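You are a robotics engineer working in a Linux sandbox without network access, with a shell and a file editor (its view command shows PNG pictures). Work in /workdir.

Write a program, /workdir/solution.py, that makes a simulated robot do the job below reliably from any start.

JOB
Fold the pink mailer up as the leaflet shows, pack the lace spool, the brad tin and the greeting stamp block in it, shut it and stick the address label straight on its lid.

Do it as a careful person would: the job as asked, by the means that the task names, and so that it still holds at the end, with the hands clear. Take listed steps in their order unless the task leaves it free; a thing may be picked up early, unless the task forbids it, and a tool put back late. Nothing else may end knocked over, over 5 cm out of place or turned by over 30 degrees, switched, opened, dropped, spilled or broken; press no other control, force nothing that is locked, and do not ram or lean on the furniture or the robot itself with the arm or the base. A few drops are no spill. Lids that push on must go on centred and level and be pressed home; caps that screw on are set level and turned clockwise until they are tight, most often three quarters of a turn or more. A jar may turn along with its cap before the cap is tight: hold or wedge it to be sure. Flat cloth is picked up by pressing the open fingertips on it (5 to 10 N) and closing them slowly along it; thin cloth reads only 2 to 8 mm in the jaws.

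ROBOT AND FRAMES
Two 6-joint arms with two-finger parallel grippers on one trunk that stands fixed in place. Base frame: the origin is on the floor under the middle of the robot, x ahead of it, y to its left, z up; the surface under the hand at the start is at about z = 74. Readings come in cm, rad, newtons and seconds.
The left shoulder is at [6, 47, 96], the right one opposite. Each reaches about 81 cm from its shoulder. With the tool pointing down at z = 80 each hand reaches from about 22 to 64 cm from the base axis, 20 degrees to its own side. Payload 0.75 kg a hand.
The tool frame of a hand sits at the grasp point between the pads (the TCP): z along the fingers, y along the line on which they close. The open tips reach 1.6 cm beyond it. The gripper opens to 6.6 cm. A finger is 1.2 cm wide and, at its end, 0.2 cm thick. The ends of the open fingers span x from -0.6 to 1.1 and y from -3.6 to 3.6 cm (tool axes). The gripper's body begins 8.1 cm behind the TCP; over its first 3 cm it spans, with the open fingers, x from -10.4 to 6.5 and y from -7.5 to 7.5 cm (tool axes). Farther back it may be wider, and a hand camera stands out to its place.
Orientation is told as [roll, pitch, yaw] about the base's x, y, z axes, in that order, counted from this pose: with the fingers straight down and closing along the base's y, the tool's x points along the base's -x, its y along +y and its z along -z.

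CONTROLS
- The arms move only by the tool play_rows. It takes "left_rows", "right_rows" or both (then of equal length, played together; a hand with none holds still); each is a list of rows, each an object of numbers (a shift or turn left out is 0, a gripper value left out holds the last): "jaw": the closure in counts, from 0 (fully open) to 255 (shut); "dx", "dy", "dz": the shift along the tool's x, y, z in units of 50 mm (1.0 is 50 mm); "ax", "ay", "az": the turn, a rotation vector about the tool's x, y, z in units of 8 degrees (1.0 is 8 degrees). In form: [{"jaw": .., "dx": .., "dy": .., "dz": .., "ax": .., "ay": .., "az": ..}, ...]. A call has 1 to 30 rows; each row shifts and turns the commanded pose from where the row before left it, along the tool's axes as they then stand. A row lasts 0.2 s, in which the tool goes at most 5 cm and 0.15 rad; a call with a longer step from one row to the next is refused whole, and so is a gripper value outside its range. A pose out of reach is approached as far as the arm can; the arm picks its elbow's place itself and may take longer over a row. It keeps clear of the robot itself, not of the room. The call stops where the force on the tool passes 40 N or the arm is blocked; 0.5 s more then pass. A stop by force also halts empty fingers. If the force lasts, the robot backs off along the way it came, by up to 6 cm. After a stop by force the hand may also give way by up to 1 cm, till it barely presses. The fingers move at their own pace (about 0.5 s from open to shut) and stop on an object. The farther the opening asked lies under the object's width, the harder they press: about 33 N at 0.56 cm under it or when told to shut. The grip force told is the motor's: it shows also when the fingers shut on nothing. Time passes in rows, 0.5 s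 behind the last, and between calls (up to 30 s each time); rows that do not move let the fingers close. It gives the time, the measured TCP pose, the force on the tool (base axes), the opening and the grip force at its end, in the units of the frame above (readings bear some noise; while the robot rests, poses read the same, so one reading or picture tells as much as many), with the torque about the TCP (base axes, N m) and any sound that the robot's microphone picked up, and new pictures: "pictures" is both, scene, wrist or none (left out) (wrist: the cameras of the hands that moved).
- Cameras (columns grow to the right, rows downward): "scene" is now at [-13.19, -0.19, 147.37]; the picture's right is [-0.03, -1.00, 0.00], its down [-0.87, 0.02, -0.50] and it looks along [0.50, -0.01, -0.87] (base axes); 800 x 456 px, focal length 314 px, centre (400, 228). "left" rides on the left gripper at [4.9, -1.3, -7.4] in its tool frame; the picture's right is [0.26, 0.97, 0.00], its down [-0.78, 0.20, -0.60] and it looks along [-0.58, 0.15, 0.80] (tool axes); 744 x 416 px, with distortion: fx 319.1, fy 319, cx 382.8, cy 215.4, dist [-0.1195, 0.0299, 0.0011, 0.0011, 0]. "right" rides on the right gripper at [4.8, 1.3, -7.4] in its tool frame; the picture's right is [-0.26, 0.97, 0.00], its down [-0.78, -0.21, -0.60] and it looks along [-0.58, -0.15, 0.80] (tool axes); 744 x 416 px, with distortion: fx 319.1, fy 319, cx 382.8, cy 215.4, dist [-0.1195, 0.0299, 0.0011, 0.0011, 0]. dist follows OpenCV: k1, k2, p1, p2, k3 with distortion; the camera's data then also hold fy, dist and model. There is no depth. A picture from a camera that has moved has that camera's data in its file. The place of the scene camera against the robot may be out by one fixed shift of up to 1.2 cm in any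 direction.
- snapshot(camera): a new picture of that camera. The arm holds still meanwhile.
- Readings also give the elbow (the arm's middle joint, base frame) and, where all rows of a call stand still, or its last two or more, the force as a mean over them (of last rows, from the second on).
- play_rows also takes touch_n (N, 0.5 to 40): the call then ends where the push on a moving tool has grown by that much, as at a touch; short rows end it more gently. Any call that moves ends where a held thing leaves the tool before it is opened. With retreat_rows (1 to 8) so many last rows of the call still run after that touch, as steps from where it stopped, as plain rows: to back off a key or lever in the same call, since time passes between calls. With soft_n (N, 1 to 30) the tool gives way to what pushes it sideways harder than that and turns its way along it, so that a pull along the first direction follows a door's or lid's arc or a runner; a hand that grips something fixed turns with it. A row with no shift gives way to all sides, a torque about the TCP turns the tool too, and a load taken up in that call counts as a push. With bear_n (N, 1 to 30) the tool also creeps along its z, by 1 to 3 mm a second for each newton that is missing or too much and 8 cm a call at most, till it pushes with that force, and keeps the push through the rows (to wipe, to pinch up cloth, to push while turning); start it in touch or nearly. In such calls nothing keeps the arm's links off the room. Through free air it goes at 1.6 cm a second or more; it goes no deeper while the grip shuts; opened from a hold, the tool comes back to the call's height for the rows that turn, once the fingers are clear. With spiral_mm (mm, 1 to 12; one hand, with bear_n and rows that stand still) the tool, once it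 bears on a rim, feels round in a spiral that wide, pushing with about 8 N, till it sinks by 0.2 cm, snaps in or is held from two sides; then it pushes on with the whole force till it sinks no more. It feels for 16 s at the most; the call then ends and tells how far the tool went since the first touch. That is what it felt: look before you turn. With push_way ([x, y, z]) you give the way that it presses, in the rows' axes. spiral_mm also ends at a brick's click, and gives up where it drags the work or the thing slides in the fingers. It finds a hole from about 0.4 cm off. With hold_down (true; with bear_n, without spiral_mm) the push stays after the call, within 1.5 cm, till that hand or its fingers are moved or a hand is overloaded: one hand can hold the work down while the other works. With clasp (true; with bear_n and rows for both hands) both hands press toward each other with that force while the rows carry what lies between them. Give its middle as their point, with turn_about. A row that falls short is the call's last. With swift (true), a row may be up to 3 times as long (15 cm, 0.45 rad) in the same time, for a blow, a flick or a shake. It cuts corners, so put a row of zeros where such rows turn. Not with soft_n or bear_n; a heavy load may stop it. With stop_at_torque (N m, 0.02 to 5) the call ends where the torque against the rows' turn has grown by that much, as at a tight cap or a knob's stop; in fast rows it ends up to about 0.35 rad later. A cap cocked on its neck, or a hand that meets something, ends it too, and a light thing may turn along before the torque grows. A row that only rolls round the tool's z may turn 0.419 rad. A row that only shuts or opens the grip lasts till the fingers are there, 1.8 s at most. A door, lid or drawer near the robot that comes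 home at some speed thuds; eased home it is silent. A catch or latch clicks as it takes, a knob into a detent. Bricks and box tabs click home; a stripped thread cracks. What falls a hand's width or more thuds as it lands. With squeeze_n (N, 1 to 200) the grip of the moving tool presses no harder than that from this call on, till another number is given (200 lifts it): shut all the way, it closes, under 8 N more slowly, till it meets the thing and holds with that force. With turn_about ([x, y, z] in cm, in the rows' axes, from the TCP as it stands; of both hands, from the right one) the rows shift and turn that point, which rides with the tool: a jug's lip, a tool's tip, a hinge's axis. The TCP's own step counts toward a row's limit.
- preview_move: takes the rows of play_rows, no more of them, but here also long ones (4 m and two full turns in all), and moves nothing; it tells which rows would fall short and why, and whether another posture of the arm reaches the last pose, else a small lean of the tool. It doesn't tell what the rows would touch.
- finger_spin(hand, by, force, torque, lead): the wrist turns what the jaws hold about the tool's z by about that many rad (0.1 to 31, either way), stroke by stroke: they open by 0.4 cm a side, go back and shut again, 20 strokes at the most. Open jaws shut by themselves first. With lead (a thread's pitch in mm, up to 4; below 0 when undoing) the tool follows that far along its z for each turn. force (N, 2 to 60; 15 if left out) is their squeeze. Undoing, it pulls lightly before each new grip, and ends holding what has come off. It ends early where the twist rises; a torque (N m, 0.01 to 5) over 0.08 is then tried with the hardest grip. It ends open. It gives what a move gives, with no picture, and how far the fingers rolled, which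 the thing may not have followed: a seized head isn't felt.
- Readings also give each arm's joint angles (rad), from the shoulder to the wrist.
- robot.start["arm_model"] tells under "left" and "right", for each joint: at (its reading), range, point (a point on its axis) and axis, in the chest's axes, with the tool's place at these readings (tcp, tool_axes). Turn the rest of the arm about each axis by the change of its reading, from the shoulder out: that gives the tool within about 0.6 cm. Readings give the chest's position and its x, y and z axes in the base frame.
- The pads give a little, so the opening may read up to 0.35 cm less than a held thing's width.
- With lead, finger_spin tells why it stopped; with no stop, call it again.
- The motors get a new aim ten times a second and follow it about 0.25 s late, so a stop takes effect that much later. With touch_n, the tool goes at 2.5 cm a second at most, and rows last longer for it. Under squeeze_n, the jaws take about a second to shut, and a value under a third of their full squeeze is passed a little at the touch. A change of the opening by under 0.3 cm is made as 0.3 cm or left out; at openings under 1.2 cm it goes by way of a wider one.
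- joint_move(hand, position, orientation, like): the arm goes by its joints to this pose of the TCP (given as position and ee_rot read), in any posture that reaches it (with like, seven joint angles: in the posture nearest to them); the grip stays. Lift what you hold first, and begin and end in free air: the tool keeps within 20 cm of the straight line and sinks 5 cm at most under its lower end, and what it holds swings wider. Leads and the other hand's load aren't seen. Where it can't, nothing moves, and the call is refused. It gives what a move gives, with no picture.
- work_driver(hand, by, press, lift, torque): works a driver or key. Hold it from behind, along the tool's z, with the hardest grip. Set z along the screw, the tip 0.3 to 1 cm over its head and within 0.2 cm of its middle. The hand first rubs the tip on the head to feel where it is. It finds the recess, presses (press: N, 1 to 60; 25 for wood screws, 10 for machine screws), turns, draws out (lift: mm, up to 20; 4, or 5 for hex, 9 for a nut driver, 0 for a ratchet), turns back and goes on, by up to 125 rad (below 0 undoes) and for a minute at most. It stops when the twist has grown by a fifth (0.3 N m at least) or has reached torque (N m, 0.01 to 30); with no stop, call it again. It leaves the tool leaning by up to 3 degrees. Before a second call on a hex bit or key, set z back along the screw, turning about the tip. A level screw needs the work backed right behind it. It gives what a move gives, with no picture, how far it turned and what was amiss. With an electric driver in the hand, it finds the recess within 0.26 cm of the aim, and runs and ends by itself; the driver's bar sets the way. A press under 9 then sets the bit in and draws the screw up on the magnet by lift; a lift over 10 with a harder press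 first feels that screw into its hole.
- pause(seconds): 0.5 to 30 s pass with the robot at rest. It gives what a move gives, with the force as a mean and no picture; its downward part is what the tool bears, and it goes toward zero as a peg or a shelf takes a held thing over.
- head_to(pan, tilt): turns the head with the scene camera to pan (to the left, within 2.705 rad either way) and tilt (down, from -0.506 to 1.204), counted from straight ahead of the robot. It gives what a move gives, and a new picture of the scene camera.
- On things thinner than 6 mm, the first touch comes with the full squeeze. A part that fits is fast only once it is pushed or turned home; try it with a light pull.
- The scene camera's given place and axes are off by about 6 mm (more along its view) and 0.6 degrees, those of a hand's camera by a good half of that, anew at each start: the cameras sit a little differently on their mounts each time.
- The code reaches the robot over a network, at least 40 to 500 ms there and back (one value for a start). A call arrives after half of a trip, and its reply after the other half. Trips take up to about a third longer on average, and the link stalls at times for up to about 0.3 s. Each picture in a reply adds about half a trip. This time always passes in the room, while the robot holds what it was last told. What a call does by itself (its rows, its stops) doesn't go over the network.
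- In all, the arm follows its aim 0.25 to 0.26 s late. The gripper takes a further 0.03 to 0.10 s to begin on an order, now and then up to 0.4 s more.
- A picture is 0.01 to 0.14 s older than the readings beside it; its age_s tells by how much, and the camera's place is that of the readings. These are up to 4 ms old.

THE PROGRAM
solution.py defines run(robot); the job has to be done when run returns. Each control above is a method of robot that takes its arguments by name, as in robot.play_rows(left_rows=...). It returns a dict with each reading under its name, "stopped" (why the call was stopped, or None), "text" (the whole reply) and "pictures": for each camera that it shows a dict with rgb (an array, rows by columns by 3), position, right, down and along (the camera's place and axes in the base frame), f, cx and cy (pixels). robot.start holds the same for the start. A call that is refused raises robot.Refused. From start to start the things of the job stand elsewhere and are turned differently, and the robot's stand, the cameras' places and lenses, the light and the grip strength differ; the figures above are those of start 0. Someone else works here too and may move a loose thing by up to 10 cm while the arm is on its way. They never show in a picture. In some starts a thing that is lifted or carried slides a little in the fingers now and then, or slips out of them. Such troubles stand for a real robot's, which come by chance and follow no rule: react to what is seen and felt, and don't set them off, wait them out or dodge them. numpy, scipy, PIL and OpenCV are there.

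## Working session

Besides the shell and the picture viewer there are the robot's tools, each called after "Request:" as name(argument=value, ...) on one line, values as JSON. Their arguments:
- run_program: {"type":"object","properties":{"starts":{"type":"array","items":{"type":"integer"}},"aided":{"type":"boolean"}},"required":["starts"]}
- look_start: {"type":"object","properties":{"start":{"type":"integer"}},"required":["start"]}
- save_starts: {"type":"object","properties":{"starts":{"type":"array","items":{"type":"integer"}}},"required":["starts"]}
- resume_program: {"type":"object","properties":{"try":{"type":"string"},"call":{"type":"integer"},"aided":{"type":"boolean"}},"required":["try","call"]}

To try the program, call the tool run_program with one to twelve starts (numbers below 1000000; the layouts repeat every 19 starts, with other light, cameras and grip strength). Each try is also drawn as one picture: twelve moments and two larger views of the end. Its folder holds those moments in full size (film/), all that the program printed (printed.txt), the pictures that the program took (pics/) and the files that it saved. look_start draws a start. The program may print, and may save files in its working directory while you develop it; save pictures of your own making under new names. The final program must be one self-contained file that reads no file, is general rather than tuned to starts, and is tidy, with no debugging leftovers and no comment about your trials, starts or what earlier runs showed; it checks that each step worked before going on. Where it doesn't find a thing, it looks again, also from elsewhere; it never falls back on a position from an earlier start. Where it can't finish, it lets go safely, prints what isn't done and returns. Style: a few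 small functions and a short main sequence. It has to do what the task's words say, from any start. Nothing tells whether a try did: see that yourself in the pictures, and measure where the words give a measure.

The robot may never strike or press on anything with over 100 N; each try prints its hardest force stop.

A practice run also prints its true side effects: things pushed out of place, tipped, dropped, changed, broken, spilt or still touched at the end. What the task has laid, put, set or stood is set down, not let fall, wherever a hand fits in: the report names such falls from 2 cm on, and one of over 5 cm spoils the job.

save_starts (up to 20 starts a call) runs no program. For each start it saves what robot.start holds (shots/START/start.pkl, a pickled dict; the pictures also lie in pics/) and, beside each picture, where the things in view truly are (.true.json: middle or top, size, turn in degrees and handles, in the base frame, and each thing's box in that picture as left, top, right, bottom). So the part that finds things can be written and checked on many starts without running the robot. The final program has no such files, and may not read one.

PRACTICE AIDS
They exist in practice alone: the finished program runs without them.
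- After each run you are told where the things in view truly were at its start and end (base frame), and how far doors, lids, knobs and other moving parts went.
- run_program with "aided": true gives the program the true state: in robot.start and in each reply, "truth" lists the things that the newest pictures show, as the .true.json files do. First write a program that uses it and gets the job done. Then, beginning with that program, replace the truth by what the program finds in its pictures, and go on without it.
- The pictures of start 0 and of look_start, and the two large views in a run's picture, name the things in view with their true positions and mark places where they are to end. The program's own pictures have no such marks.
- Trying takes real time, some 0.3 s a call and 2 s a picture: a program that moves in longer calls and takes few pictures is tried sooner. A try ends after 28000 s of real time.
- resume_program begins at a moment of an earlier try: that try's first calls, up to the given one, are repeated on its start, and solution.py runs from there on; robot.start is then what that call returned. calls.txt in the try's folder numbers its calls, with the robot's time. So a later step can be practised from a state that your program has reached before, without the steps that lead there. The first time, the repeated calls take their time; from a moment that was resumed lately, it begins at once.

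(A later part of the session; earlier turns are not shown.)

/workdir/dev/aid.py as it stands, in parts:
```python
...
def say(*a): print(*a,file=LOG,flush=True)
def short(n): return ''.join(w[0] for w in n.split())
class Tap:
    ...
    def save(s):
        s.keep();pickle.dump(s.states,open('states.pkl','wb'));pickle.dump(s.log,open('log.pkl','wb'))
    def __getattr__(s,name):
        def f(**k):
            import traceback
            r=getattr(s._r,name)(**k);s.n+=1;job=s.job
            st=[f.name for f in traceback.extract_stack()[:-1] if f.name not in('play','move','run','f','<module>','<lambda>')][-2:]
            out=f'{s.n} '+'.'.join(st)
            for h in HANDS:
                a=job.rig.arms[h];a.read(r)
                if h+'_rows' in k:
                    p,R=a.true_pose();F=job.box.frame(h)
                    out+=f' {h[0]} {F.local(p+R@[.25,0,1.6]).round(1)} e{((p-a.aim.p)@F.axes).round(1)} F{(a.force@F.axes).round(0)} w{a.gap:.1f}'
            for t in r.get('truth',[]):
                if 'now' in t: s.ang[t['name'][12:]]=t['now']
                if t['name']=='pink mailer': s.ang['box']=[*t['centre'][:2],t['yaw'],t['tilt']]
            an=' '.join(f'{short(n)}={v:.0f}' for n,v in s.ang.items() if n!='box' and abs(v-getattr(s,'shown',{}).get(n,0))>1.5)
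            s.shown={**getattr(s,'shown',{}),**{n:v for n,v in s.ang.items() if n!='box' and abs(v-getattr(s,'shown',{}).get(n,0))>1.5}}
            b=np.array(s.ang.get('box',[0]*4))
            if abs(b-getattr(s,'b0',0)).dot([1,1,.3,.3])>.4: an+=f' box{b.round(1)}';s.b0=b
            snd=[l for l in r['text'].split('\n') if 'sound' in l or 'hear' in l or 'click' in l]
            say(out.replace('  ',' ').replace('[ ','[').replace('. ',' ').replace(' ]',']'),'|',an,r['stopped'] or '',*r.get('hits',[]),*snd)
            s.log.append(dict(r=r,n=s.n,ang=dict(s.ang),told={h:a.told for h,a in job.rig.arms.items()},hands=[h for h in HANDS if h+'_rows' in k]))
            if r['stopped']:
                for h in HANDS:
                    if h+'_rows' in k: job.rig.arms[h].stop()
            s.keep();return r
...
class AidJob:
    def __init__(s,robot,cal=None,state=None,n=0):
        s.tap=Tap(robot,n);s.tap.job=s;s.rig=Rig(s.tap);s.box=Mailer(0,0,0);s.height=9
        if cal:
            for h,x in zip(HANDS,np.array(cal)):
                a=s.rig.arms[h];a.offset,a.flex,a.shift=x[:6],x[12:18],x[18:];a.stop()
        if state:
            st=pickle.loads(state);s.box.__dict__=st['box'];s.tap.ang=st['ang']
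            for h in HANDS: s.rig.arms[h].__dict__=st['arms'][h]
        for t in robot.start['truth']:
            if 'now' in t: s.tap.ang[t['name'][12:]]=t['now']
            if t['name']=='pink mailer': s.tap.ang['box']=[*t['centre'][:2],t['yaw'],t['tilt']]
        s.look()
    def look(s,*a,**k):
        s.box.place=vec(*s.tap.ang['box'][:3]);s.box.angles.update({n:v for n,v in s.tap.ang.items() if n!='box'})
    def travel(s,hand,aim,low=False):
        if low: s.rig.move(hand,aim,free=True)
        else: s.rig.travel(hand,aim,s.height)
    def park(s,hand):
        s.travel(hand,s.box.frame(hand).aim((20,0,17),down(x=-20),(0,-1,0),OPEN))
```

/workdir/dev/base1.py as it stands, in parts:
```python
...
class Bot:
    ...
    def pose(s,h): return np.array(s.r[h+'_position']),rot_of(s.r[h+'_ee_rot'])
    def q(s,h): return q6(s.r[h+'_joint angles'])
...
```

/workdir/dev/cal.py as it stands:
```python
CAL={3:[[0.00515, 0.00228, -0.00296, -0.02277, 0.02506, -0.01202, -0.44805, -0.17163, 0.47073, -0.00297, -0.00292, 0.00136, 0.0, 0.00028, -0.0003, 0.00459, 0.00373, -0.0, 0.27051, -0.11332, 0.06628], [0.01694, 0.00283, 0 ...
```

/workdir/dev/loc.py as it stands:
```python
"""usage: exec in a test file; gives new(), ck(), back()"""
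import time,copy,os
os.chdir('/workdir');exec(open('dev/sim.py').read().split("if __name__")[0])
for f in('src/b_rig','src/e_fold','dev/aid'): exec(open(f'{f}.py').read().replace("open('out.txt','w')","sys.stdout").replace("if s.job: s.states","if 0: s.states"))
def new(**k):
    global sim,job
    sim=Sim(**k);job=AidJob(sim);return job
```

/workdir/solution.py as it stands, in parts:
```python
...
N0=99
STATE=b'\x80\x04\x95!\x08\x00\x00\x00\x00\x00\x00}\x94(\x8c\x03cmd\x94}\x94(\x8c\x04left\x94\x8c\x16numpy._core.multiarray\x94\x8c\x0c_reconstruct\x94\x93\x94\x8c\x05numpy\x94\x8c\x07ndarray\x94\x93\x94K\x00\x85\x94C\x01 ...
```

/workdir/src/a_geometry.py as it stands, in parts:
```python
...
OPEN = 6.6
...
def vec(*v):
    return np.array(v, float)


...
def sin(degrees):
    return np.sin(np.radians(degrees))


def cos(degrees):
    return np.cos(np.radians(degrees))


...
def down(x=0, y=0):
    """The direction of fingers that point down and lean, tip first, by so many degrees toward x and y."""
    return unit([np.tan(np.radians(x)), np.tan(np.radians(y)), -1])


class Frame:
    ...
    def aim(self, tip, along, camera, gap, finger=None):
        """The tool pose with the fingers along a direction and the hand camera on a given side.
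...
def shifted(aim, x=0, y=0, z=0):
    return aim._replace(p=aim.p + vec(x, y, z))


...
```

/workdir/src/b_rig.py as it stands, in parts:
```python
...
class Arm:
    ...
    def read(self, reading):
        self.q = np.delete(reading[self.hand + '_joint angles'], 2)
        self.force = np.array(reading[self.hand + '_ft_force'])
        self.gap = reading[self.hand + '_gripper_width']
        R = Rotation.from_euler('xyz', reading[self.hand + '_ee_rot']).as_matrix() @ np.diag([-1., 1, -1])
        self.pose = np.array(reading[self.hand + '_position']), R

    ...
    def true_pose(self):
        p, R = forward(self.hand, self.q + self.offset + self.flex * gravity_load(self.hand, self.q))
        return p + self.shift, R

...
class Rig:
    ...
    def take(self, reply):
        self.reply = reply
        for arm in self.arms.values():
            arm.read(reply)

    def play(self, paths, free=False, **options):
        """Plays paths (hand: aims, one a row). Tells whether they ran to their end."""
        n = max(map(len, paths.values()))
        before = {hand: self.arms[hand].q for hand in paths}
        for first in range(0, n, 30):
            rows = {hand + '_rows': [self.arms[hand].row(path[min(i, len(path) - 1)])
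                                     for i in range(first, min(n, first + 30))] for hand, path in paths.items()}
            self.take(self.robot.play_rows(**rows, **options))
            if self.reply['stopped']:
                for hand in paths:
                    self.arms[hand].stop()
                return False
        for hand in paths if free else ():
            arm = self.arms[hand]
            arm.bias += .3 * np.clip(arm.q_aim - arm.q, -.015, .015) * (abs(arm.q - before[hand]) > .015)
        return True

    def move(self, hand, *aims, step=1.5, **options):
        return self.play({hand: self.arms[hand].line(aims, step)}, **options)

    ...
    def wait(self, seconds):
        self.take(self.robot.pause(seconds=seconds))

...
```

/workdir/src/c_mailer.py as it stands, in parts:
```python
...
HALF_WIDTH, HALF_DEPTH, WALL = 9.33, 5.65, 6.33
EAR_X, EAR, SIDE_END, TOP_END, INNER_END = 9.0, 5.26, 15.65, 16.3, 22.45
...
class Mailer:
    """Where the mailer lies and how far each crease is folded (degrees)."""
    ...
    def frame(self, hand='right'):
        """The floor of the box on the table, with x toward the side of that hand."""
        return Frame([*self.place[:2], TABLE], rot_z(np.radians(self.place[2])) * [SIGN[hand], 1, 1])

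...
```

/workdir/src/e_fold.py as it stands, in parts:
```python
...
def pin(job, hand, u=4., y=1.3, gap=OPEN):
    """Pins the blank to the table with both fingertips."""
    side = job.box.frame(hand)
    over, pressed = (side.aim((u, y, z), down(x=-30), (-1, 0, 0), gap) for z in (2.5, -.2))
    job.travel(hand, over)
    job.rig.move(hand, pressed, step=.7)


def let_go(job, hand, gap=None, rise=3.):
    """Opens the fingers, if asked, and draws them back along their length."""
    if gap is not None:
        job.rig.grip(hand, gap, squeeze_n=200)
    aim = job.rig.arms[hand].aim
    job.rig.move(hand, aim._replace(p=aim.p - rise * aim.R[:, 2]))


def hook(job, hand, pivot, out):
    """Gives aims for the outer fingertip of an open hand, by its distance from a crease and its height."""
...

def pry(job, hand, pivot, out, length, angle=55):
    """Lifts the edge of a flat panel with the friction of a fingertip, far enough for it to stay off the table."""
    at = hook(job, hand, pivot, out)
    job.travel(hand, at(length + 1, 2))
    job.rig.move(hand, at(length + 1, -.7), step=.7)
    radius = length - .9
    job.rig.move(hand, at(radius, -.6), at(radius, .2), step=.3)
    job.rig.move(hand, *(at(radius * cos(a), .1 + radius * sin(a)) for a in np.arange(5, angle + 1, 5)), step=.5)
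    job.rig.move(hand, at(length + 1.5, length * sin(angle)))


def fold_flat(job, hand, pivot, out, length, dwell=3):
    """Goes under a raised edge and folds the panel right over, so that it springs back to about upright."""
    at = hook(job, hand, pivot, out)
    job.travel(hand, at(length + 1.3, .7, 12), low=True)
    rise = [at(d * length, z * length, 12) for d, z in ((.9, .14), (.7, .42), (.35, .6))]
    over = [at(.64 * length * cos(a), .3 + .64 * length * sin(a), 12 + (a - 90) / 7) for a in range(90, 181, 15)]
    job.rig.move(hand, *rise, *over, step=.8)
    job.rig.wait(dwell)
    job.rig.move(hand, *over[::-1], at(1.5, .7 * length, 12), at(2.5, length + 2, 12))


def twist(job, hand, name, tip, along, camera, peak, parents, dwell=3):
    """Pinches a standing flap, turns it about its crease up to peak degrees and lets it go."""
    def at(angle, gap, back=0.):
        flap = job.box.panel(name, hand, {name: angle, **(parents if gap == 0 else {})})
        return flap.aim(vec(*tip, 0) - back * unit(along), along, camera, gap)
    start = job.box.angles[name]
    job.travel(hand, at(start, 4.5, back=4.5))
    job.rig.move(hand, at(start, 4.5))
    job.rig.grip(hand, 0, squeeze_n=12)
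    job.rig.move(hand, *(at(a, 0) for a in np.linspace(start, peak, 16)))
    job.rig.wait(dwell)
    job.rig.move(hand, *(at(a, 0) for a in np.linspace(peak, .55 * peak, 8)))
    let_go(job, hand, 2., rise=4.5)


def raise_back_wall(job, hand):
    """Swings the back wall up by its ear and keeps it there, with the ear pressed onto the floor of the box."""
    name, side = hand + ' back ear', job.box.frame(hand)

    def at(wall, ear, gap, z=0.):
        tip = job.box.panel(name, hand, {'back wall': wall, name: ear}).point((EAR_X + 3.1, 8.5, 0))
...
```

View /workdir/v/a.png

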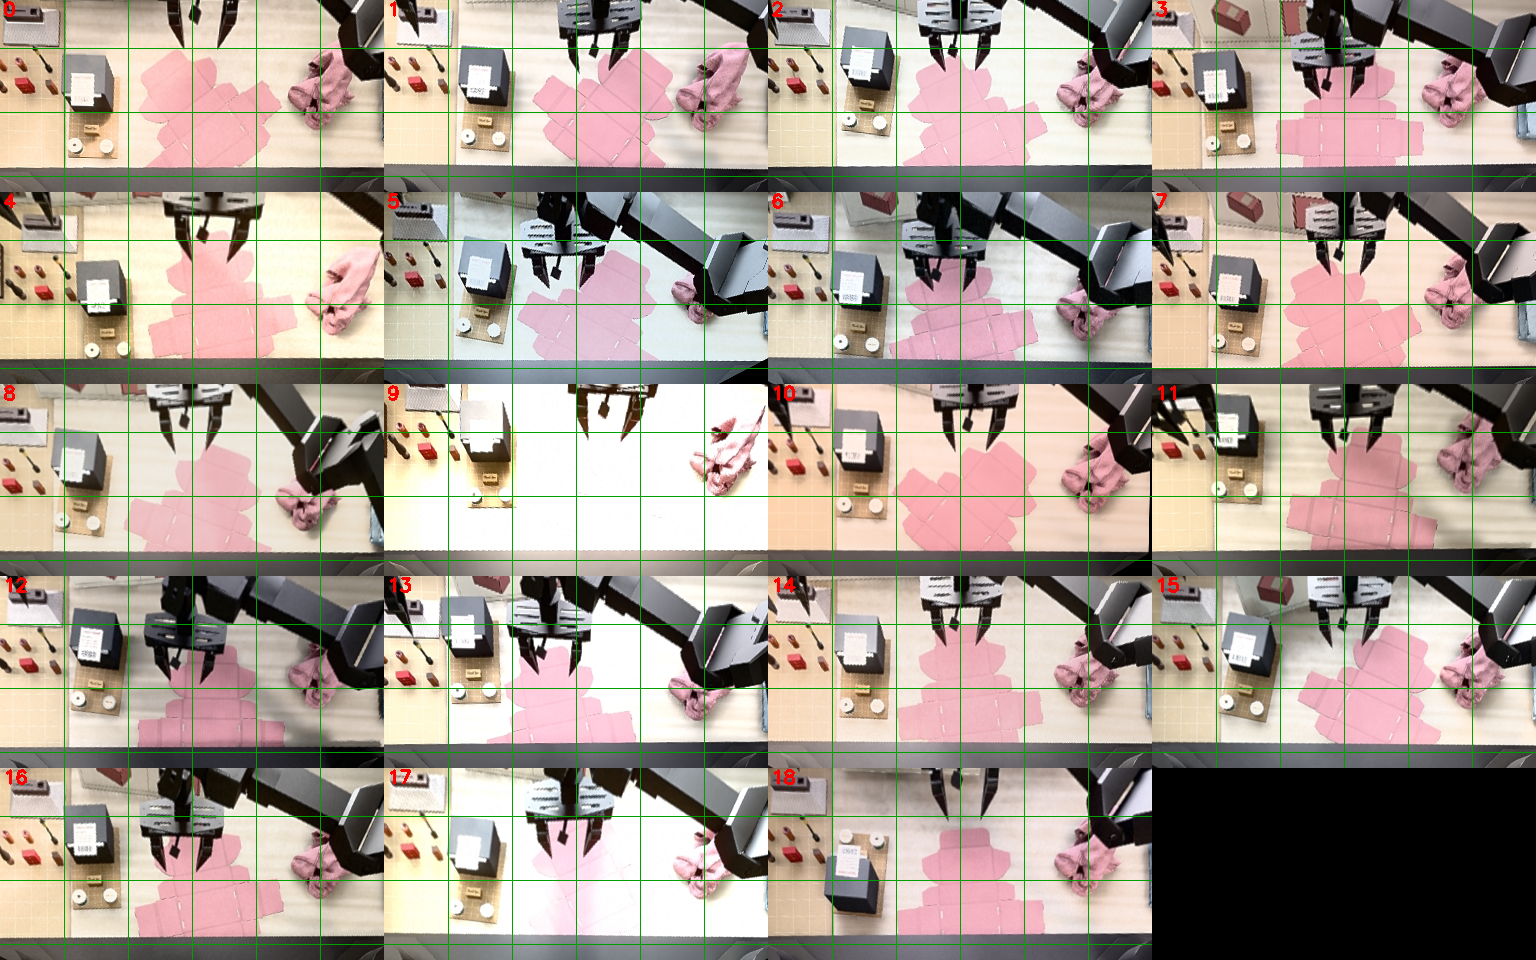

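```bash
cd /workdir; cat > dev/mk2.sh <<'E'
# usage: sh dev/mk2.sh 'code for go(job)' START [RUN CALL]
cd /workdir; cat src/a_geometry.py src/b_rig.py src/c_mailer.py src/e_*.py dev/cal.py dev/aid.py > solution.py
python3 - "$@" >> solution.py <<'EOP'
import sys,pickle,textwrap
a=sys.argv
if len(a)>3: print('N0=%s\nSTATE=%r'%(a[4],pickle.load(open(f'runs/{a[3]}/states.pkl','rb'))[int(a[4])]))
else: print('N0=0;STATE=None')
print(f'''
def go(job):
    L,R='left','right'
{textwrap.indent(a[1],'    ')}
def run(robot):
    job=AidJob(robot,CAL[{a[2]}],STATE,N0)
    try: go(job)
    except Exception:
        import traceback;say(traceback.format_exc()[-700:])
    job.tap.save()
''')
EOP
python3 -c "compile(open('solution.py').read(),'s','exec')"
E
python3 - <<'E'
import re
s=open('src/e_fold.py').read()
a=s.index('def pry(');b=s.index('def twist(')
s=s[:a]+'''def fold_flat(job, hand, pivot, out, length, dwell=3):
    """Lifts the edge of a flat panel by a fingertip's friction and folds it right over; it springs back to upright."""
    at = hook(job, hand, pivot, out)
    job.travel(hand, at(length + .9, 2))
    job.rig.move(hand, at(length + .9, -.6), step=.7)
    job.rig.move(hand, at(length - 2, -.6))
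    job.rig.move(hand, at(length - 2, .6), step=.1)
    job.rig.move(hand, *(at(length * cos(a) - 2, length * sin(a)) for a in range(10, 46, 5)), step=.4)
    over = [at(.68 * length * cos(a), .3 + .64 * length * sin(a), 5 + (a - 90) / 9) for a in range(90, 181, 15)]
    job.rig.move(hand, *over, step=.8)
    job.rig.wait(dwell)
    job.rig.move(hand, *over[::-1], at(1.5, .7 * length), at(2.5, length + 2))


def slide(job, hand, goal):
    """Slides the flat blank over the table to goal (x, y, yaw) under two fingertips."""
    def at(place, z):
        return Mailer(*place).frame(hand).aim((0, 6, z), down(x=-15), (-1, 0, 0), OPEN)
    arm, start = job.rig.arms[hand], job.box.place
    job.travel(hand, at(start, 2.5))
    job.rig.move(hand, at(start, -.15), step=.7)
    job.rig.move(hand, *(at(start + (goal - start) * t, -.15) for t in np.linspace(0, 1, 6)), step=1)
    for _ in range(5):
        lag = at(goal, 0).p - arm.true_pose()[0]
        if np.hypot(*lag[:2]) < .4:
            break
        job.rig.move(hand, shifted(arm.aim, *.8 * lag[:2]), step=.7)
    job.rig.move(hand, at(goal, -.15), at(goal, 2.5))


'''+s[b:]
open('src/e_fold.py','w').write(s)
E
sh dev/mk2.sh "slide(job,R,vec(37,-4,-90));job.look()
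pin(job,L,6,4.5);job.look();fold_flat(job,R,(-2.5,-HALF_DEPTH),(0,-1),WALL);job.rig.wait(3);job.look()
job.park(R);let_go(job,L);job.look();pin(job,L);job.look()
fold_flat(job,R,(EAR_X,8),(1,0),EAR);job.rig.wait(3)" 3
cat > /tmp/a.py <<'E'
exec(open('/workdir/dev/loc.py').read())
new(err=.1,place=(31.2,-2.5,-92));L,R='left','right'
slide(job,R,vec(37,-4,-90));job.look()
pin(job,L,6,4.5);job.look();fold_flat(job,R,(-2.5,-HALF_DEPTH),(0,-1),WALL);job.rig.wait(3);job.look()
job.park(R);let_go(job,L);job.look();pin(job,L);job.look()
fold_flat(job,R,(EAR_X,8),(1,0),EAR);job.rig.wait(3)
E
python3 /tmp/a.py
```

```text
1 travel.travel r [-0.1 6.2 2.6] e[-0.1 0.2 0.1] F[0 0 0.] w6.6 |  box[ 31.2  -2.5 -92.    0. ] 
2 slide r [-0.2 5.9 0.4] e[-0.2 -0.1 0.6] F[3 -2 8.] w6.6 |  
3 slide r [-0.1 11  0.5] e[-1.1 -0.9 0.6] F[-0 -2 3.] w6.6 |  box[ 36.3  -2.9 -90.9   0. ] 
4 slide r [1.1 11.9 0.5] e[-0.9 -0.6 0.6] F[-1 -1 3.] w6.6 |  box[ 37.2  -4.  -90.9   0. ] 
5 slide r [1 11.8 2.5] e[-0.1 -0.1 -0] F[0 0 0.] w6.6 |  
6 travel.travel l [5.9 4.1 2.3] e[-0.1 -0.4 -0.2] F[0 0 0.] w6.6 |  
7 pin l [5.6 4.5 0.5] e[-0.3 -0  0.7] F[3 -2 7.] w6.6 |  box[ 37.5  -4.3 -91.1   0. ] 
8 travel.travel r [-2.5 -9.7 8.9] e[-0 -0.1 -0.1] F[0 0 0.] w6.6 |  
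9 travel.travel r [-2.2 -9.7 2.2] e[0.3 -0.1 -0.1] F[0 0 0.] w6.6 |  
10 fold_flat r [-2.2 -9.8 0.3] e[0.3 -0.2 0.7] F[5 -2 15.] w6.6 |  
11 fold_flat r [-2.4 -9.8 0.2] e[0 -3.1 0.6] F[12 -9 15.] w6.6 |  
12 fold_flat r [-2.8 -9.2 0.3] e[-0.4 -2.5 -0.6] F[0 0 0.] w6.6 |  force
13 fold_flat r [-3 -6.5 4.6] e[-0.5 -1.6 -0.2] F[1 -3 2.] w6.6 | fw=41 box[ 37.9  -4.2 -92.2   0. ] 
14 fold_flat r [-4.3 -2.5 0.8] e[-1.8 -4.3 -0.3] F[6 -10 11.] w6.6 | fw=-0 box[ 43.8  -2.1 -86.7   0. ] 
15 fold_flat.wait |  
16 fold_flat r [-2.6 -4.9 8.8] e[-0.1 -0  0.2] F[0 0 0.] w6.6 | fw=16 box[ 43.3  -2.7 -83.3   0. ] 
17 wait |  
18 travel.travel r [20.1 0 17.1] e[0.1 0 0.1] F[0 0 0.] w6.6 |  
19 let_go l [6.6 -0.1 2.5] e[0.2 0.5 0.1] F[0 0 0.] w6.6 |  box[ 42.8  -2.7 -82.8   0. ] 
20 travel.travel l [4 1 2.5] e[0 -0.2 -0] F[0 0 0.] w6.6 |  
21 pin l [3.6 1.4 0.6] e[-0.3 0.1 0.8] F[2 -1 6.] w6.6 |  box[ 43.1  -3.  -82.5   0. ] 
22 travel.travel r [11.9 8.1 2.2] e[-0  0.1 -0.1] F[0 0 0.] w6.6 |  
23 fold_flat r [11.7 7.7 0.3] e[-0.1 -0.3 0.7] F[2 -3 13.] w6.6 |  
24 fold_flat r [11.4 8.2 0.3] e[2.4 0.2 0.6] F[8 -10 12.] w6.6 |  
25 fold_flat r [10.7 9.1 1] e[1.7 1.1 0.2] F[2 1 0.] w6.6 | rbe=8 box[ 43.4  -2.9 -80.5   0. ] 
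26 fold_flat r [9 9 4.4] e[1.5 1 0.4] F[2 0 2.] w6.6 | rbe=50 
27 fold_flat r [2.2 8 1.3] e[-0.1 -0  0.2] F[0 -0 0.] w6.6 | rbe=179 
28 fold_flat.wait |  
29 fold_flat r [8.4 7.9 7.4] e[0.1 -0.1 -0.1] F[0 0 0.] w6.6 | rbe=99 
30 wait |  
```

```bash
cd /workdir; python3 - <<'E'
s=open('src/e_fold.py').read()
a=s.index('def fold_flat(');b=s.index('def slide(')
s=s[:a]+'''def pry(job, hand, pivot, out, length, angle=55):
    """Lifts the edge of a flat panel with the friction of a fingertip, far enough for it to stay off the table."""
    at = hook(job, hand, pivot, out)
    job.travel(hand, at(length + .9, 2))
    job.rig.move(hand, at(length + .9, -.5), step=.7)
    job.rig.move(hand, at(length - 1.8, -.5))
    job.rig.move(hand, at(length - 1.8, .6), step=.1)
    job.rig.move(hand, *(at(length * cos(a) - 2 + a / 55, length * sin(a)) for a in range(10, angle + 1, 5)), step=.4)
    job.rig.move(hand, at(length + 1.5, length * sin(angle)))


def fold_flat(job, hand, pivot, out, length, dwell=3):
    """Goes under a raised edge and folds the panel right over, so that it springs back to about upright."""
    at = hook(job, hand, pivot, out)
    job.travel(hand, at(length + 1.3, .7), low=True)
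    rise = [at(d * length, z * length) for d, z in ((.9, .14), (.7, .42), (.35, .6))]
    over = [at(.64 * length * cos(a), .3 + .64 * length * sin(a), 5 + (a - 90) / 5) for a in range(90, 181, 15)]
    job.rig.move(hand, *rise, *over, step=.8)
    job.rig.wait(dwell)
    job.rig.move(hand, *over[::-1], at(1.5, .7 * length), at(2.5, length + 2))


'''+s[b:]
s=s.replace("for z in (2.5, -.2))","for z in (2.5, -.4))")
open('src/e_fold.py','w').write(s)
E
sh dev/mk2.sh "slide(job,R,vec(37,-4,-90));job.look()
pin(job,L,6,4.5);job.look();pry(job,R,(-2.5,-HALF_DEPTH),(0,-1),WALL);job.look();fold_flat(job,R,(3,-HALF_DEPTH),(0,-1),WALL);job.rig.wait(3);job.look()
job.park(R);let_go(job,L);job.look();pin(job,L);job.look()
pry(job,R,(EAR_X,8),(1,0),EAR);job.look();fold_flat(job,R,(EAR_X,8),(1,0),EAR);job.rig.wait(3)" 3
cat > /tmp/b.sh <<'E'
cd /workdir; d=$(ls -d runs/*_start* | sort | tail -1); [ -n "$1" ] && d=runs/$1; echo $d; tail -n ${2:-200} $d/out.txt
E
```

```text
(no output)
```

Request:
run_program(starts=[3], aided=true)

```text
start 3: the program crashed; ended at 5 s after 1 calls; force stops 0; side effects: none; picture: runs/018_start3/film.png
truly, at the start (base frame, cm): pink mailer middle [31.2, -2.5, 74.1], turned -92.0 degrees; lace spool middle [29.0, 38.9, 75.3], turned 93.0 degrees; pink mailer inside top [31.6, -2.5, 74.3], turned -92.0 degrees; brad tin middle [29.5, 29.5, 75.3], turned -87.0 degrees; greeting stamp block middle [34.2, 34.5, 75.3], turned -87.0 degrees; address label middle [41.0, 34.8, 82.0], turned -87.0 degrees; pink mailer front wall middle [22.4, -2.2, 74.1], turned to 0.0 degrees (shut 90.0, open 0.0); pink mailer left outer wall middle [31.6, 10.0, 74.1], turned to -0.0 degrees (shut 90.0, open 0.0); pink mailer left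 front ear middle [22.9, 9.3, 74.1], turned to -0.0 degrees (shut 90.0, open 0.0); pink mailer left wall top middle [31.7, 13.5, 74.1], turned to 0.0 degrees (shut 90.0, open 0.0); pink mailer back wall middle [40.0, -2.7, 74.1], turned to -0.0 degrees (shut 90.0, open 0.0); pink mailer left back ear middle [40.2, 8.8, 74.1], turned to 0.0 degrees (shut 90.0, open 0.0); pink mailer left inner wall middle [31.8, 16.9, 74.1], turned to 0.0 degrees (shut 90.0, open 0.0); pink mailer right front ear middle [22.2, -13.7, 74.1], turned to -0.0 degrees (shut 90.0, open 0.0); pink mailer right outer wall middle [30.9, -15.0, 74.1], turned to -0.0 degrees (shut 90.0, open 0.0); pink mailer right back ear middle [39.6, -14.2, 74.1], turned to 0.0 degrees (shut 90.0, open 0.0)
truly, at the end (base frame, cm): pink mailer middle [31.2, -2.5, 74.1], turned -92.0 degrees; lace spool middle [29.0, 38.9, 75.3], turned 93.0 degrees; pink mailer inside top [31.6, -2.5, 74.3], turned -92.0 degrees; brad tin middle [29.5, 29.5, 75.3], turned -87.0 degrees; greeting stamp block middle [34.2, 34.5, 75.3], turned -87.0 degrees; address label middle [41.0, 34.8, 82.0], turned -87.0 degrees; pink mailer back wall middle [40.0, -2.7, 74.1], turned to -0.0 degrees (shut 90.0, open 0.0); pink mailer right back ear middle [39.6, -14.2, 74.1], turned to 0.0 degrees (shut 90.0, open 0.0); pink mailer lid middle [48.7, -2.9, 74.1], turned to -0.0 degrees (shut 90.0, open 0.0); pink mailer left back ear middle [40.2, 8.8, 74.1], turned to 0.0 degrees (shut 90.0, open 0.0); pink mailer right outer wall middle [30.9, -15.0, 74.1], turned to -0.0 degrees (shut 90.0, open 0.0); pink mailer left outer wall middle [31.6, 10.0, 74.1], turned to -0.0 degrees (shut 90.0, open 0.0); pink mailer front wall middle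 [22.4, -2.2, 74.1], turned to 0.0 degrees (shut 90.0, open 0.0); pink mailer right lid wing middle [48.4, -13.5, 74.1], turned to 0.0 degrees (shut 90.0, open 0.0); pink mailer left lid wing middle [49.0, 7.6, 74.1], turned to 0.0 degrees (shut 90.0, open 0.0); pink mailer right wall top middle [30.8, -18.4, 74.1], turned to 0.0 degrees (shut 90.0, open 0.0)
truly, parts that move: pink mailer front wall turns from 90 (shut) to 0 (open) degrees: 0 at the start, 0 to 0 on the way, 0 at the end; pink mailer left outer wall turns from 90 (shut) to 0 (open) degrees: -0 at the start, -0 to -0 on the way, -0 at the end; pink mailer left front ear turns from 90 (shut) to 0 (open) degrees: -0 at the start, -0 to -0 on the way, -0 at the end; pink mailer left wall top turns from 90 (shut) to 0 (open) degrees: 0 at the start, 0 to 0 on the way, 0 at the end; pink mailer back wall turns from 90 (shut) to 0 (open) degrees: -0 at the start, -0 to -0 on the way, -0 at the end; pink mailer left back ear turns from 90 (shut) to 0 (open) degrees: 0 at the start, 0 to 0 on the way, 0 at the end; pink mailer left inner wall turns from 90 (shut) to 0 (open) degrees: 0 at the start, 0 to 0 on the way, 0 at the end; pink mailer right front ear turns from 90 (shut) to 0 (open) degrees: -0 at the start, -0 to -0 on the way, -0 at the end
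Traceback (most recent call last):
  File "solution.py", line 544, in run
    job.tap.save()
    ~~~~~~~~~~~~^^
  File "solution.py", line 484, in save
    s.keep();pickle.dump(s.states,open('states.pkl','wb'));pickle.dump(s.log,open('log.pkl','wb'))
    ~~~~~~^^
  File "solution.py", line 482, in keep
    if s.job: s.states[s.n]=pickle.dumps(dict(arms={h:a.__dict__ for h,a in s.job.rig.arms.items()},box=s.job.box.__dict__,ang=s.ang,more=getattr(s.job,'more',{})))
                            ~~~~~~~~~~~~^^^^^^^^^^^^^^^^^^^^^^^^^^^^^^^^^^^^^^^^^^^^^^^^^^^^^^^^^^^^^^^^^^^^^^^^^^^^^^^^^^^^^^^^^^^^^^^^^^^^^^^^^^^^^^^^^^^^^^^^^^^^
_pickle.PicklingError: Can't pickle <class '<run_path>.Aim'>: import of module '<run_path>' failed
```

```bash
sh /tmp/b.sh
```

```text
runs/018_start3
1 travel.travel r [-0.1 6.1 3.1] e[-0.1 0.1 0.6] F[-0 1 1.] w6.6 |  box[ 31.2  -2.5 -92.    0. ] 
^^^^^^^^^
  File "solution.py", line 252, in play
    self.take(self.robot.play_rows(**rows, **options))
              ~~~~~~~~~~~~~~~~~~~~^^^^^^^^^^^^^^^^^^^
  File "solution.py", line 509, in f
    s.keep();return r
    ~~~~~~^^
  File "solution.py", line 482, in keep
    if s.job: s.states[s.n]=pickle.dumps(dict(arms={h:a.__dict__ for h,a in s.job.rig.arms.items()},box=s.job.box.__dict__,ang=s.ang,more=getattr(s.job,'more',{})))
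                            ~~~~~~~~~~~~^^^^^^^^^^^^^^^^^^^^^^^^^^^^^^^^^^^^^^^^^^^^^^^^^^^^^^^^^^^^^^^^^^^^^^^^^^^^^^^^^^^^^^^^^^^^^^^^^^^^^^^^^^^^^^^^^^^^^^^^^^^^
_pickle.PicklingError: Can't pickle <class '<run_path>.Aim'>: import of module '<run_path>' failed
```

```bash
cd /workdir; python3 - <<'E'
s=open('dev/aid.py').read()
s=s.replace("arms={h:a.__dict__ for h,a in s.job.rig.arms.items()}","arms={h:{**a.__dict__,'aim':tuple(a.aim)} for h,a in s.job.rig.arms.items()}")
s=s.replace("for h in HANDS: s.rig.arms[h].__dict__=st['arms'][h]","for h in HANDS: s.rig.arms[h].__dict__={**st['arms'][h],'aim':Aim(*st['arms'][h]['aim'])}")
s=s.replace("say(out.replace('  ',' ').replace('[ ','[').replace('. ',' ').replace(' ]',']'),'|',an,","say(tidy(out),'|',tidy(an),")
s=s.replace("def short(n)","def tidy(t):\n    import re\n    return re.sub(r'-0(?![.\\d])','0',re.sub(r' +',' ',t).replace('[ ','[').replace('. ',' ').replace(' ]',']').replace('.]',']')).replace('travel.travel','tr')\ndef short(n)")
open('dev/aid.py','w').write(s)
E
sh dev/mk2.sh "slide(job,R,vec(37,-4,-90));job.look()
pin(job,L,6,4.5);job.look();pry(job,R,(-2.5,-HALF_DEPTH),(0,-1),WALL);job.look();fold_flat(job,R,(3,-HALF_DEPTH),(0,-1),WALL);job.rig.wait(3);job.look()
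job.park(R);let_go(job,L);job.look();pin(job,L);job.look()
pry(job,R,(EAR_X,8),(1,0),EAR);job.look();fold_flat(job,R,(EAR_X,8),(1,0),EAR);job.rig.wait(3)" 3
```

```text
(no output)
```

Request:
run_program(starts=[3], aided=true)

```text
start 3: the program ran to its end; ended at 90 s after 33 calls; force stops 0; side effects: swap box is still touched; picture: runs/019_start3/film.png
truly, at the start (base frame, cm): pink mailer middle [31.2, -2.5, 74.1], turned -92.0 degrees; lace spool middle [29.0, 38.9, 75.3], turned 93.0 degrees; pink mailer inside top [31.6, -2.5, 74.3], turned -92.0 degrees; brad tin middle [29.5, 29.5, 75.3], turned -87.0 degrees; greeting stamp block middle [34.2, 34.5, 75.3], turned -87.0 degrees; address label middle [41.0, 34.8, 82.0], turned -87.0 degrees; pink mailer front wall middle [22.4, -2.2, 74.1], turned to 0.0 degrees (shut 90.0, open 0.0); pink mailer left outer wall middle [31.6, 10.0, 74.1], turned to -0.0 degrees (shut 90.0, open 0.0); pink mailer left front ear middle [22.9, 9.3, 74.1], turned to -0.0 degrees (shut 90.0, open 0.0); pink mailer left wall top middle [31.7, 13.5, 74.1], turned to 0.0 degrees (shut 90.0, open 0.0); pink mailer back wall middle [40.0, -2.7, 74.1], turned to -0.0 degrees (shut 90.0, open 0.0); pink mailer left back ear middle [40.2, 8.8, 74.1], turned to 0.0 degrees (shut 90.0, open 0.0); pink mailer left inner wall middle [31.8, 16.9, 74.1], turned to 0.0 degrees (shut 90.0, open 0.0); pink mailer right front ear middle [22.2, -13.7, 74.1], turned to -0.0 degrees (shut 90.0, open 0.0); pink mailer right outer wall middle [30.9, -15.0, 74.1], turned to -0.0 degrees (shut 90.0, open 0.0); pink mailer right back ear middle [39.6, -14.2, 74.1], turned to 0.0 degrees (shut 90.0, open 0.0)
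truly, at the end (base frame, cm): pink mailer middle [31.8, -3.4, 74.1], turned -91.0 degrees; lace spool middle [29.0, 38.9, 75.3], turned 93.0 degrees; pink mailer inside top [32.2, -3.4, 74.3], turned -91.0 degrees; brad tin middle [29.5, 29.5, 75.3], turned -87.0 degrees; greeting stamp block middle [34.2, 34.5, 75.3], turned -87.0 degrees; address label middle [41.0, 34.8, 82.0], turned -87.0 degrees; pink mailer left outer wall middle [31.9, 9.1, 74.2], turned to 0.0 degrees (shut 90.0, open 0.0); pink mailer back wall middle [40.6, -3.5, 74.1], turned to -0.0 degrees (shut 90.0, open 0.0); pink mailer left back ear middle [40.6, 8.0, 74.2], turned to 0.0 degrees (shut 90.0, open 0.0); pink mailer left wall top middle [32.0, 12.6, 74.2], turned to -0.0 degrees (shut 90.0, open 0.0); pink mailer front wall middle [23.0, -3.3, 74.2], turned to 0.0 degrees (shut 90.0, open 0.0); pink mailer left front ear middle [23.3, 8.2, 74.2], turned to 0.0 degrees (shut 90.0, open 0.0); pink mailer left inner wall middle [32.0, 16.0, 74.2], turned to -0.0 degrees (shut 90.0, open 0.0); pink mailer right back ear middle [40.3, -15.0, 74.2], turned to 0.0 degrees (shut 90.0, open 0.0); pink mailer lid middle [49.2, -3.6, 74.1], turned to -0.0 degrees (shut 90.0, open 0.0); pink mailer left lid wing middle [49.4, 6.9, 74.2], turned to 0.0 degrees (shut 90.0, open 0.0)
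truly, parts that move: pink mailer front wall turns from 90 (shut) to 0 (open) degrees: 0 at the start, 0 to 0 on the way, 0 at the end; pink mailer left outer wall turns from 90 (shut) to 0 (open) degrees: -0 at the start, -0 to -0 on the way, 0 at the end; pink mailer left front ear turns from 90 (shut) to 0 (open) degrees: -0 at the start, -0 to -0 on the way, 0 at the end; pink mailer left wall top turns from 90 (shut) to 0 (open) degrees: 0 at the start, 0 to 0 on the way, -0 at the end; pink mailer back wall turns from 90 (shut) to 0 (open) degrees: -0 at the start, -0 to -0 on the way, -0 at the end; pink mailer left back ear turns from 90 (shut) to 0 (open) degrees: 0 at the start, 0 to 0 on the way, 0 at the end; pink mailer left inner wall turns from 90 (shut) to 0 (open) degrees: 0 at the start, 0 to 0 on the way, -0 at the end; pink mailer right front ear turns from 90 (shut) to 0 (open) degrees: -0 at the start, -0 to -0 on the way, 0 at the end
```

```bash
sh /tmp/b.sh
```

```text
runs/019_start3
1 tr r [-0.1 6.1 3.1] e[-0.1 0.1 0.6] F[0 1 1] w6.6 |  box[31.2 -2.5 -92 0] 
2 go.slide r [-0.2 6 0.4] e[-0.1 0 0.5] F[0 -1 2] w6.6 |  
3 go.slide r [0.8 11.9 0.4] e[-0.3 0.1 0.6] F[4 -5 1] w6.6 |  
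4 go.slide r [0.8 11.9 2.8] e[-0.3 0.1 0.3] F[-1 1 -3] w6.6 |  
5 tr l [6.3 4.6 2.3] e[0.3 0.1 -0.2] F[-1 1 2] w6.6 |  
6 go.pin l [5.6 5 0.6] e[-0.4 0.5 1] F[8 -5 17] w6.6 |  box[31.5 -3 -91 0] 
7 tr r [-2.3 -9.5 9.3] e[0.2 0 0.3] F[-7 2 -2] w6.6 |  
8 tr r [-2.7 -9.5 8.5] e[-0.2 0.1 6.2] F[-1 0 3] w6.6 |  
9 go.pry r [-2.7 -9.5 8.3] e[-0.2 0.1 8.5] F[-1 0 2] w6.6 |  
10 go.pry r [-2.4 -6.7 8.3] e[0.1 0.1 8.5] F[6 -1 1] w6.6 |  
11 go.pry r [-2.9 -6.6 9.3] e[-0.3 0.3 8.4] F[-1 0 -2] w6.6 |  
12 go.pry r [-2.9 -4.9 14] e[-0.4 0.1 8.5] F[-1 0 -2] w6.6 |  
13 go.pry r [-2.7 -10 13.9] e[-0.2 0.2 8.4] F[-8 3 0] w6.6 |  
14 fold_flat.travel r [2.7 -9.8 9.6] e[-0.3 0.2 8.6] F[-6 2 -2] w6.6 |  
15 go.fold_flat r [3.2 1.5 9.8] e[0.2 0.1 8.2] F[-1 1 2] w6.6 |  
16 fold_flat.wait |  
17 go.fold_flat r [2.9 -4.4 16.6] e[-0.1 0.5 8] F[-1 1 -3] w6.6 |  
18 go.wait |  
19 tr r [20.1 0.4 25.2] e[0.1 0.4 8.2] F[-2 4 1] w6.6 |  
20 go.let_go l [8.2 4.4 2] e[0.2 0.2 -0.2] F[-4 3 -3] w6.6 |  box[31.4 -2.7 -91 0] 
21 tr l [4.2 1.6 2.4] e[0.2 0.3 -0.1] F[1 -1 2] w6.6 |  
22 go.pin l [3.7 1.9 0.7] e[-0.3 0.6 1.1] F[8 -5 16] w6.6 |  box[31.7 -3.2 -91 0] 
23 tr r [11.7 7.7 9.9] e[-0.2 -0.3 7.6] F[0 0 2] w6.6 |  
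24 go.pry r [11.8 7.6 7.2] e[0 -0.4 7.4] F[-1 1 2] w6.6 |  
25 go.pry r [9 7.5 7.1] e[-0.2 -0.4 7.3] F[5 -4 0] w6.6 |  
26 go.pry r [8.8 7.8 8.1] e[-0.3 -0.2 7.2] F[-1 1 -4] w6.6 |  
27 go.pry r [7.5 7.9 11.9] e[-0.2 0 7.3] F[0 1 -2] w6.6 |  
28 go.pry r [12.3 7.7 11.9] e[-0.2 -0.3 7.3] F[-4 4 -1] w6.6 |  
29 fold_flat.travel r [12.1 7.5 8.5] e[-0.1 -0.4 7.5] F[-1 0 2] w6.6 |  
30 go.fold_flat r [3.1 7.4 7.7] e[0.4 -0.5 6.1] F[-2 3 -1] w6.6 |  
31 fold_flat.wait |  
32 go.fold_flat r [8.2 7.4 14.1] e[0 -0.6 6.6] F[-1 1 -3] w6.6 |  
33 go.wait |  
```

```bash
cd /workdir; python3 - <<'E'
import pickle
L=pickle.load(open('runs/019_start3/log.pkl','rb'))
for i in (1,7,8,9):
    r=L[i]['r'];print(i+1,[k for k in r if not k.startswith(('left','right'))]);print([l[:300] for l in r['text'].split('\n') if not l.startswith(('left_','right_','chest','head','truth'))][:4])
E
```

```text
2 ['stopped', 'text', 'time', 'chest position', 'chest axes', 'head pan, tilt', 'truth', 'pictures']
['time: 6.0', "right joints allow a turn about the tool's z of: [0.698, -5.236]"]
8 ['stopped', 'text', 'time', 'chest position', 'chest axes', 'head pan, tilt', 'truth', 'pictures']
['time: 23.9', "right hand out of reach, approached as far as the arm can: row 1 (row 1: the arm would meet the robot's body; short by 0.6 cm and 0.0 rad)", "right joints allow a turn about the tool's z of: [0.0, -2.793]"]
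9 ['stopped', 'text', 'time', 'chest position', 'chest axes', 'head pan, tilt', 'truth', 'pictures']
['time: 24.7', "right hand out of reach, approached as far as the arm can: row 1 (row 1: the arm would meet the robot's body; short by 1.0 cm and 0.0 rad)", "right joints allow a turn about the tool's z of: [0.0, -2.793]"]
10 ['stopped', 'text', 'time', 'chest position', 'chest axes', 'head pan, tilt', 'truth', 'pictures']
['time: 25.7', "right joints allow a turn about the tool's z of: [3.316, -2.618]"]
```

```bash
cd /workdir; python3 - <<'E'
s=open('src/b_rig.py').read()
s=s.replace("if self.reply['stopped']:","if self.reply['stopped'] or 'out of reach' in self.reply['text']:")
open('src/b_rig.py','w').write(s)
s=open('dev/aid.py').read()
s=s.replace("if r['stopped']:","if r['stopped'] or 'out of reach' in r['text']:").replace("or 'click' in l]","or 'click' in l or 'out of reach' in l]")
open('dev/aid.py','w').write(s)
s=open('src/e_fold.py').read()
s=s.replace("-.15","-.5")
open('src/e_fold.py','w').write(s)
E
sh dev/mk2.sh "slide(job,R,vec(37,-4,-90));job.look()
if job.box.place[0]<35: return
pin(job,L,6,4.5);job.look();pry(job,R,(-2.5,-HALF_DEPTH),(0,-1),WALL);job.look();fold_flat(job,R,(3,-HALF_DEPTH),(0,-1),WALL);job.rig.wait(3);job.look()
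job.park(R);let_go(job,L);job.look();pin(job,L);job.look()
pry(job,R,(EAR_X,8),(1,0),EAR);job.look();fold_flat(job,R,(EAR_X,8),(1,0),EAR);job.rig.wait(3)" 3
```

```text
(no output)
```

Request:
run_program(starts=[3], aided=true)

```text
start 3: the program ran to its end; ended at 11 s after 5 calls; force stops 0; side effects: none; picture: runs/020_start3/film.png
truly, at the start (base frame, cm): pink mailer middle [31.2, -2.5, 74.1], turned -92.0 degrees; lace spool middle [29.0, 38.9, 75.3], turned 93.0 degrees; pink mailer inside top [31.6, -2.5, 74.3], turned -92.0 degrees; brad tin middle [29.5, 29.5, 75.3], turned -87.0 degrees; greeting stamp block middle [34.2, 34.5, 75.3], turned -87.0 degrees; address label middle [41.0, 34.8, 82.0], turned -87.0 degrees; pink mailer front wall middle [22.4, -2.2, 74.1], turned to 0.0 degrees (shut 90.0, open 0.0); pink mailer left outer wall middle [31.6, 10.0, 74.1], turned to -0.0 degrees (shut 90.0, open 0.0); pink mailer left front ear middle [22.9, 9.3, 74.1], turned to -0.0 degrees (shut 90.0, open 0.0); pink mailer left wall top middle [31.7, 13.5, 74.1], turned to 0.0 degrees (shut 90.0, open 0.0); pink mailer back wall middle [40.0, -2.7, 74.1], turned to -0.0 degrees (shut 90.0, open 0.0); pink mailer left back ear middle [40.2, 8.8, 74.1], turned to 0.0 degrees (shut 90.0, open 0.0); pink mailer left inner wall middle [31.8, 16.9, 74.1], turned to 0.0 degrees (shut 90.0, open 0.0); pink mailer right front ear middle [22.2, -13.7, 74.1], turned to -0.0 degrees (shut 90.0, open 0.0); pink mailer right outer wall middle [30.9, -15.0, 74.1], turned to -0.0 degrees (shut 90.0, open 0.0); pink mailer right back ear middle [39.6, -14.2, 74.1], turned to 0.0 degrees (shut 90.0, open 0.0)
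truly, at the end (base frame, cm): pink mailer middle [33.2, -2.6, 74.2], turned -91.0 degrees; lace spool middle [29.0, 38.9, 75.3], turned 93.0 degrees; pink mailer inside top [33.6, -2.6, 74.3], turned -91.0 degrees; brad tin middle [29.5, 29.5, 75.3], turned -87.0 degrees; greeting stamp block middle [34.2, 34.5, 75.3], turned -87.0 degrees; address label middle [41.0, 34.8, 82.0], turned -87.0 degrees; pink mailer back wall middle [42.0, -2.8, 74.1], turned to -0.0 degrees (shut 90.0, open 0.0); pink mailer lid middle [50.6, -3.0, 74.2], turned to 0.0 degrees (shut 90.0, open 0.0); pink mailer right back ear middle [41.6, -14.3, 74.2], turned to 0.0 degrees (shut 90.0, open 0.0); pink mailer right lid wing middle [50.4, -13.5, 74.2], turned to 0.0 degrees (shut 90.0, open 0.0); pink mailer left back ear middle [42.0, 8.7, 74.2], turned to 0.0 degrees (shut 90.0, open 0.0); pink mailer left lid wing middle [50.8, 7.6, 74.2], turned to 0.0 degrees (shut 90.0, open 0.0); pink mailer right outer wall middle [32.9, -15.1, 74.2], turned to 0.0 degrees (shut 90.0, open 0.0); pink mailer tuck flap middle [58.9, -3.1, 74.2], turned to -0.0 degrees (shut 90.0, open 0.0); pink mailer left outer wall middle [33.4, 9.9, 74.2], turned to 0.0 degrees (shut 90.0, open 0.0); pink mailer right wall top middle [32.8, -18.6, 74.2], turned to 0.0 degrees (shut 90.0, open 0.0)
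truly, parts that move: pink mailer front wall turns from 90 (shut) to 0 (open) degrees: 0 at the start, 0 to 0 on the way, 0 at the end; pink mailer left outer wall turns from 90 (shut) to 0 (open) degrees: -0 at the start, -0 to -0 on the way, 0 at the end; pink mailer left front ear turns from 90 (shut) to 0 (open) degrees: -0 at the start, -0 to -0 on the way, -0 at the end; pink mailer left wall top turns from 90 (shut) to 0 (open) degrees: 0 at the start, 0 to 0 on the way, 0 at the end; pink mailer back wall turns from 90 (shut) to 0 (open) degrees: -0 at the start, -0 to -0 on the way, -0 at the end; pink mailer left back ear turns from 90 (shut) to 0 (open) degrees: 0 at the start, 0 to 0 on the way, 0 at the end; pink mailer left inner wall turns from 90 (shut) to 0 (open) degrees: 0 at the start, 0 to 0 on the way, 0 at the end; pink mailer right front ear turns from 90 (shut) to 0 (open) degrees: -0 at the start, -0 to -0 on the way, -0 at the end
```

```bash
sh /tmp/b.sh
```

```text
runs/020_start3
1 tr r [-0.1 6 3.1] e[-0.1 0 0.6] F[0 1 1] w6.6 |  box[31.2 -2.5 -92 0] 
2 go.slide r [-0.1 6 0.2] e[-0.1 0 0.7] F[4 -3 7] w6.6 |  
3 go.slide r [0.5 11.6 0.1] e[-0.6 -0.2 0.6] F[4 -6 3] w6.6 |  box[33.1 -2.3 -91 0] 
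4 go.slide r [0.9 11.7 0.2] e[-0.7 -0.3 0.7] F[-6 5 0] w6.6 |  
5 go.slide r [0.8 12 3.1] e[-0.3 0.1 0.6] F[-1 1 -4] w6.6 |  box[33.2 -2.6 -91 0] 
```

```bash
cd /workdir; cat > /tmp/x.txt <<'E'
rng=np.random.default_rng(1);raw=job.tap._r;D=[]
def sync(h):
    a=job.rig.arms[h];p,R=a.told
    r=raw.joint_move(hand=h,position=list(p),orientation=list(Rotation.from_matrix(R@np.diag([-1.,1,-1])).as_euler('xyz')));job.rig.take(r)
    say('sync',h,(a.pose[0]-p).round(2),r['time']);D.append((h,'sync',a.told,a.q.copy(),a.q_aim.copy(),a.way.copy()))
def note(h,tag):
    a=job.rig.arms[h];D.append((h,tag,a.told,a.q.copy(),a.q_aim.copy(),a.way.copy()))
F=Mailer(37,-4,-90)
for h in HANDS:
    job.rig.move(h,shifted(job.rig.arms[h].aim,z=1));note(h,'first');sync(h)
    job.rig.move(h,F.frame(h).aim((20,0,20),down(x=-20),(0,-1,0),OPEN),step=3)
for h in HANDS:
    for k in range(14):
        cam=[(0,-1,0),(0,1,0),(-1,0,0)][k%3]
        aim=F.frame(h).aim((rng.uniform(4,20),rng.uniform(-4,10),6),down(x=-rng.uniform(10,30)),cam,OPEN)
        try: job.rig.travel(h,aim,12)
        except Failed: continue
        job.rig.arms[h].bias*=0;note(h,'tr')
        for j in range(4):
            job.rig.move(h,shifted(job.rig.arms[h].aim,*([0,0,-2] if j==0 else rng.normal(size=3)*[1.5,1.5,.7])),step=.7);note(h,'mv')
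    sync(h);job.park(h)
pickle.dump(D,open('D.pkl','wb'))
E
sh dev/mk2.sh "$(cat /tmp/x.txt)" 3
```

```text
(no output)
```

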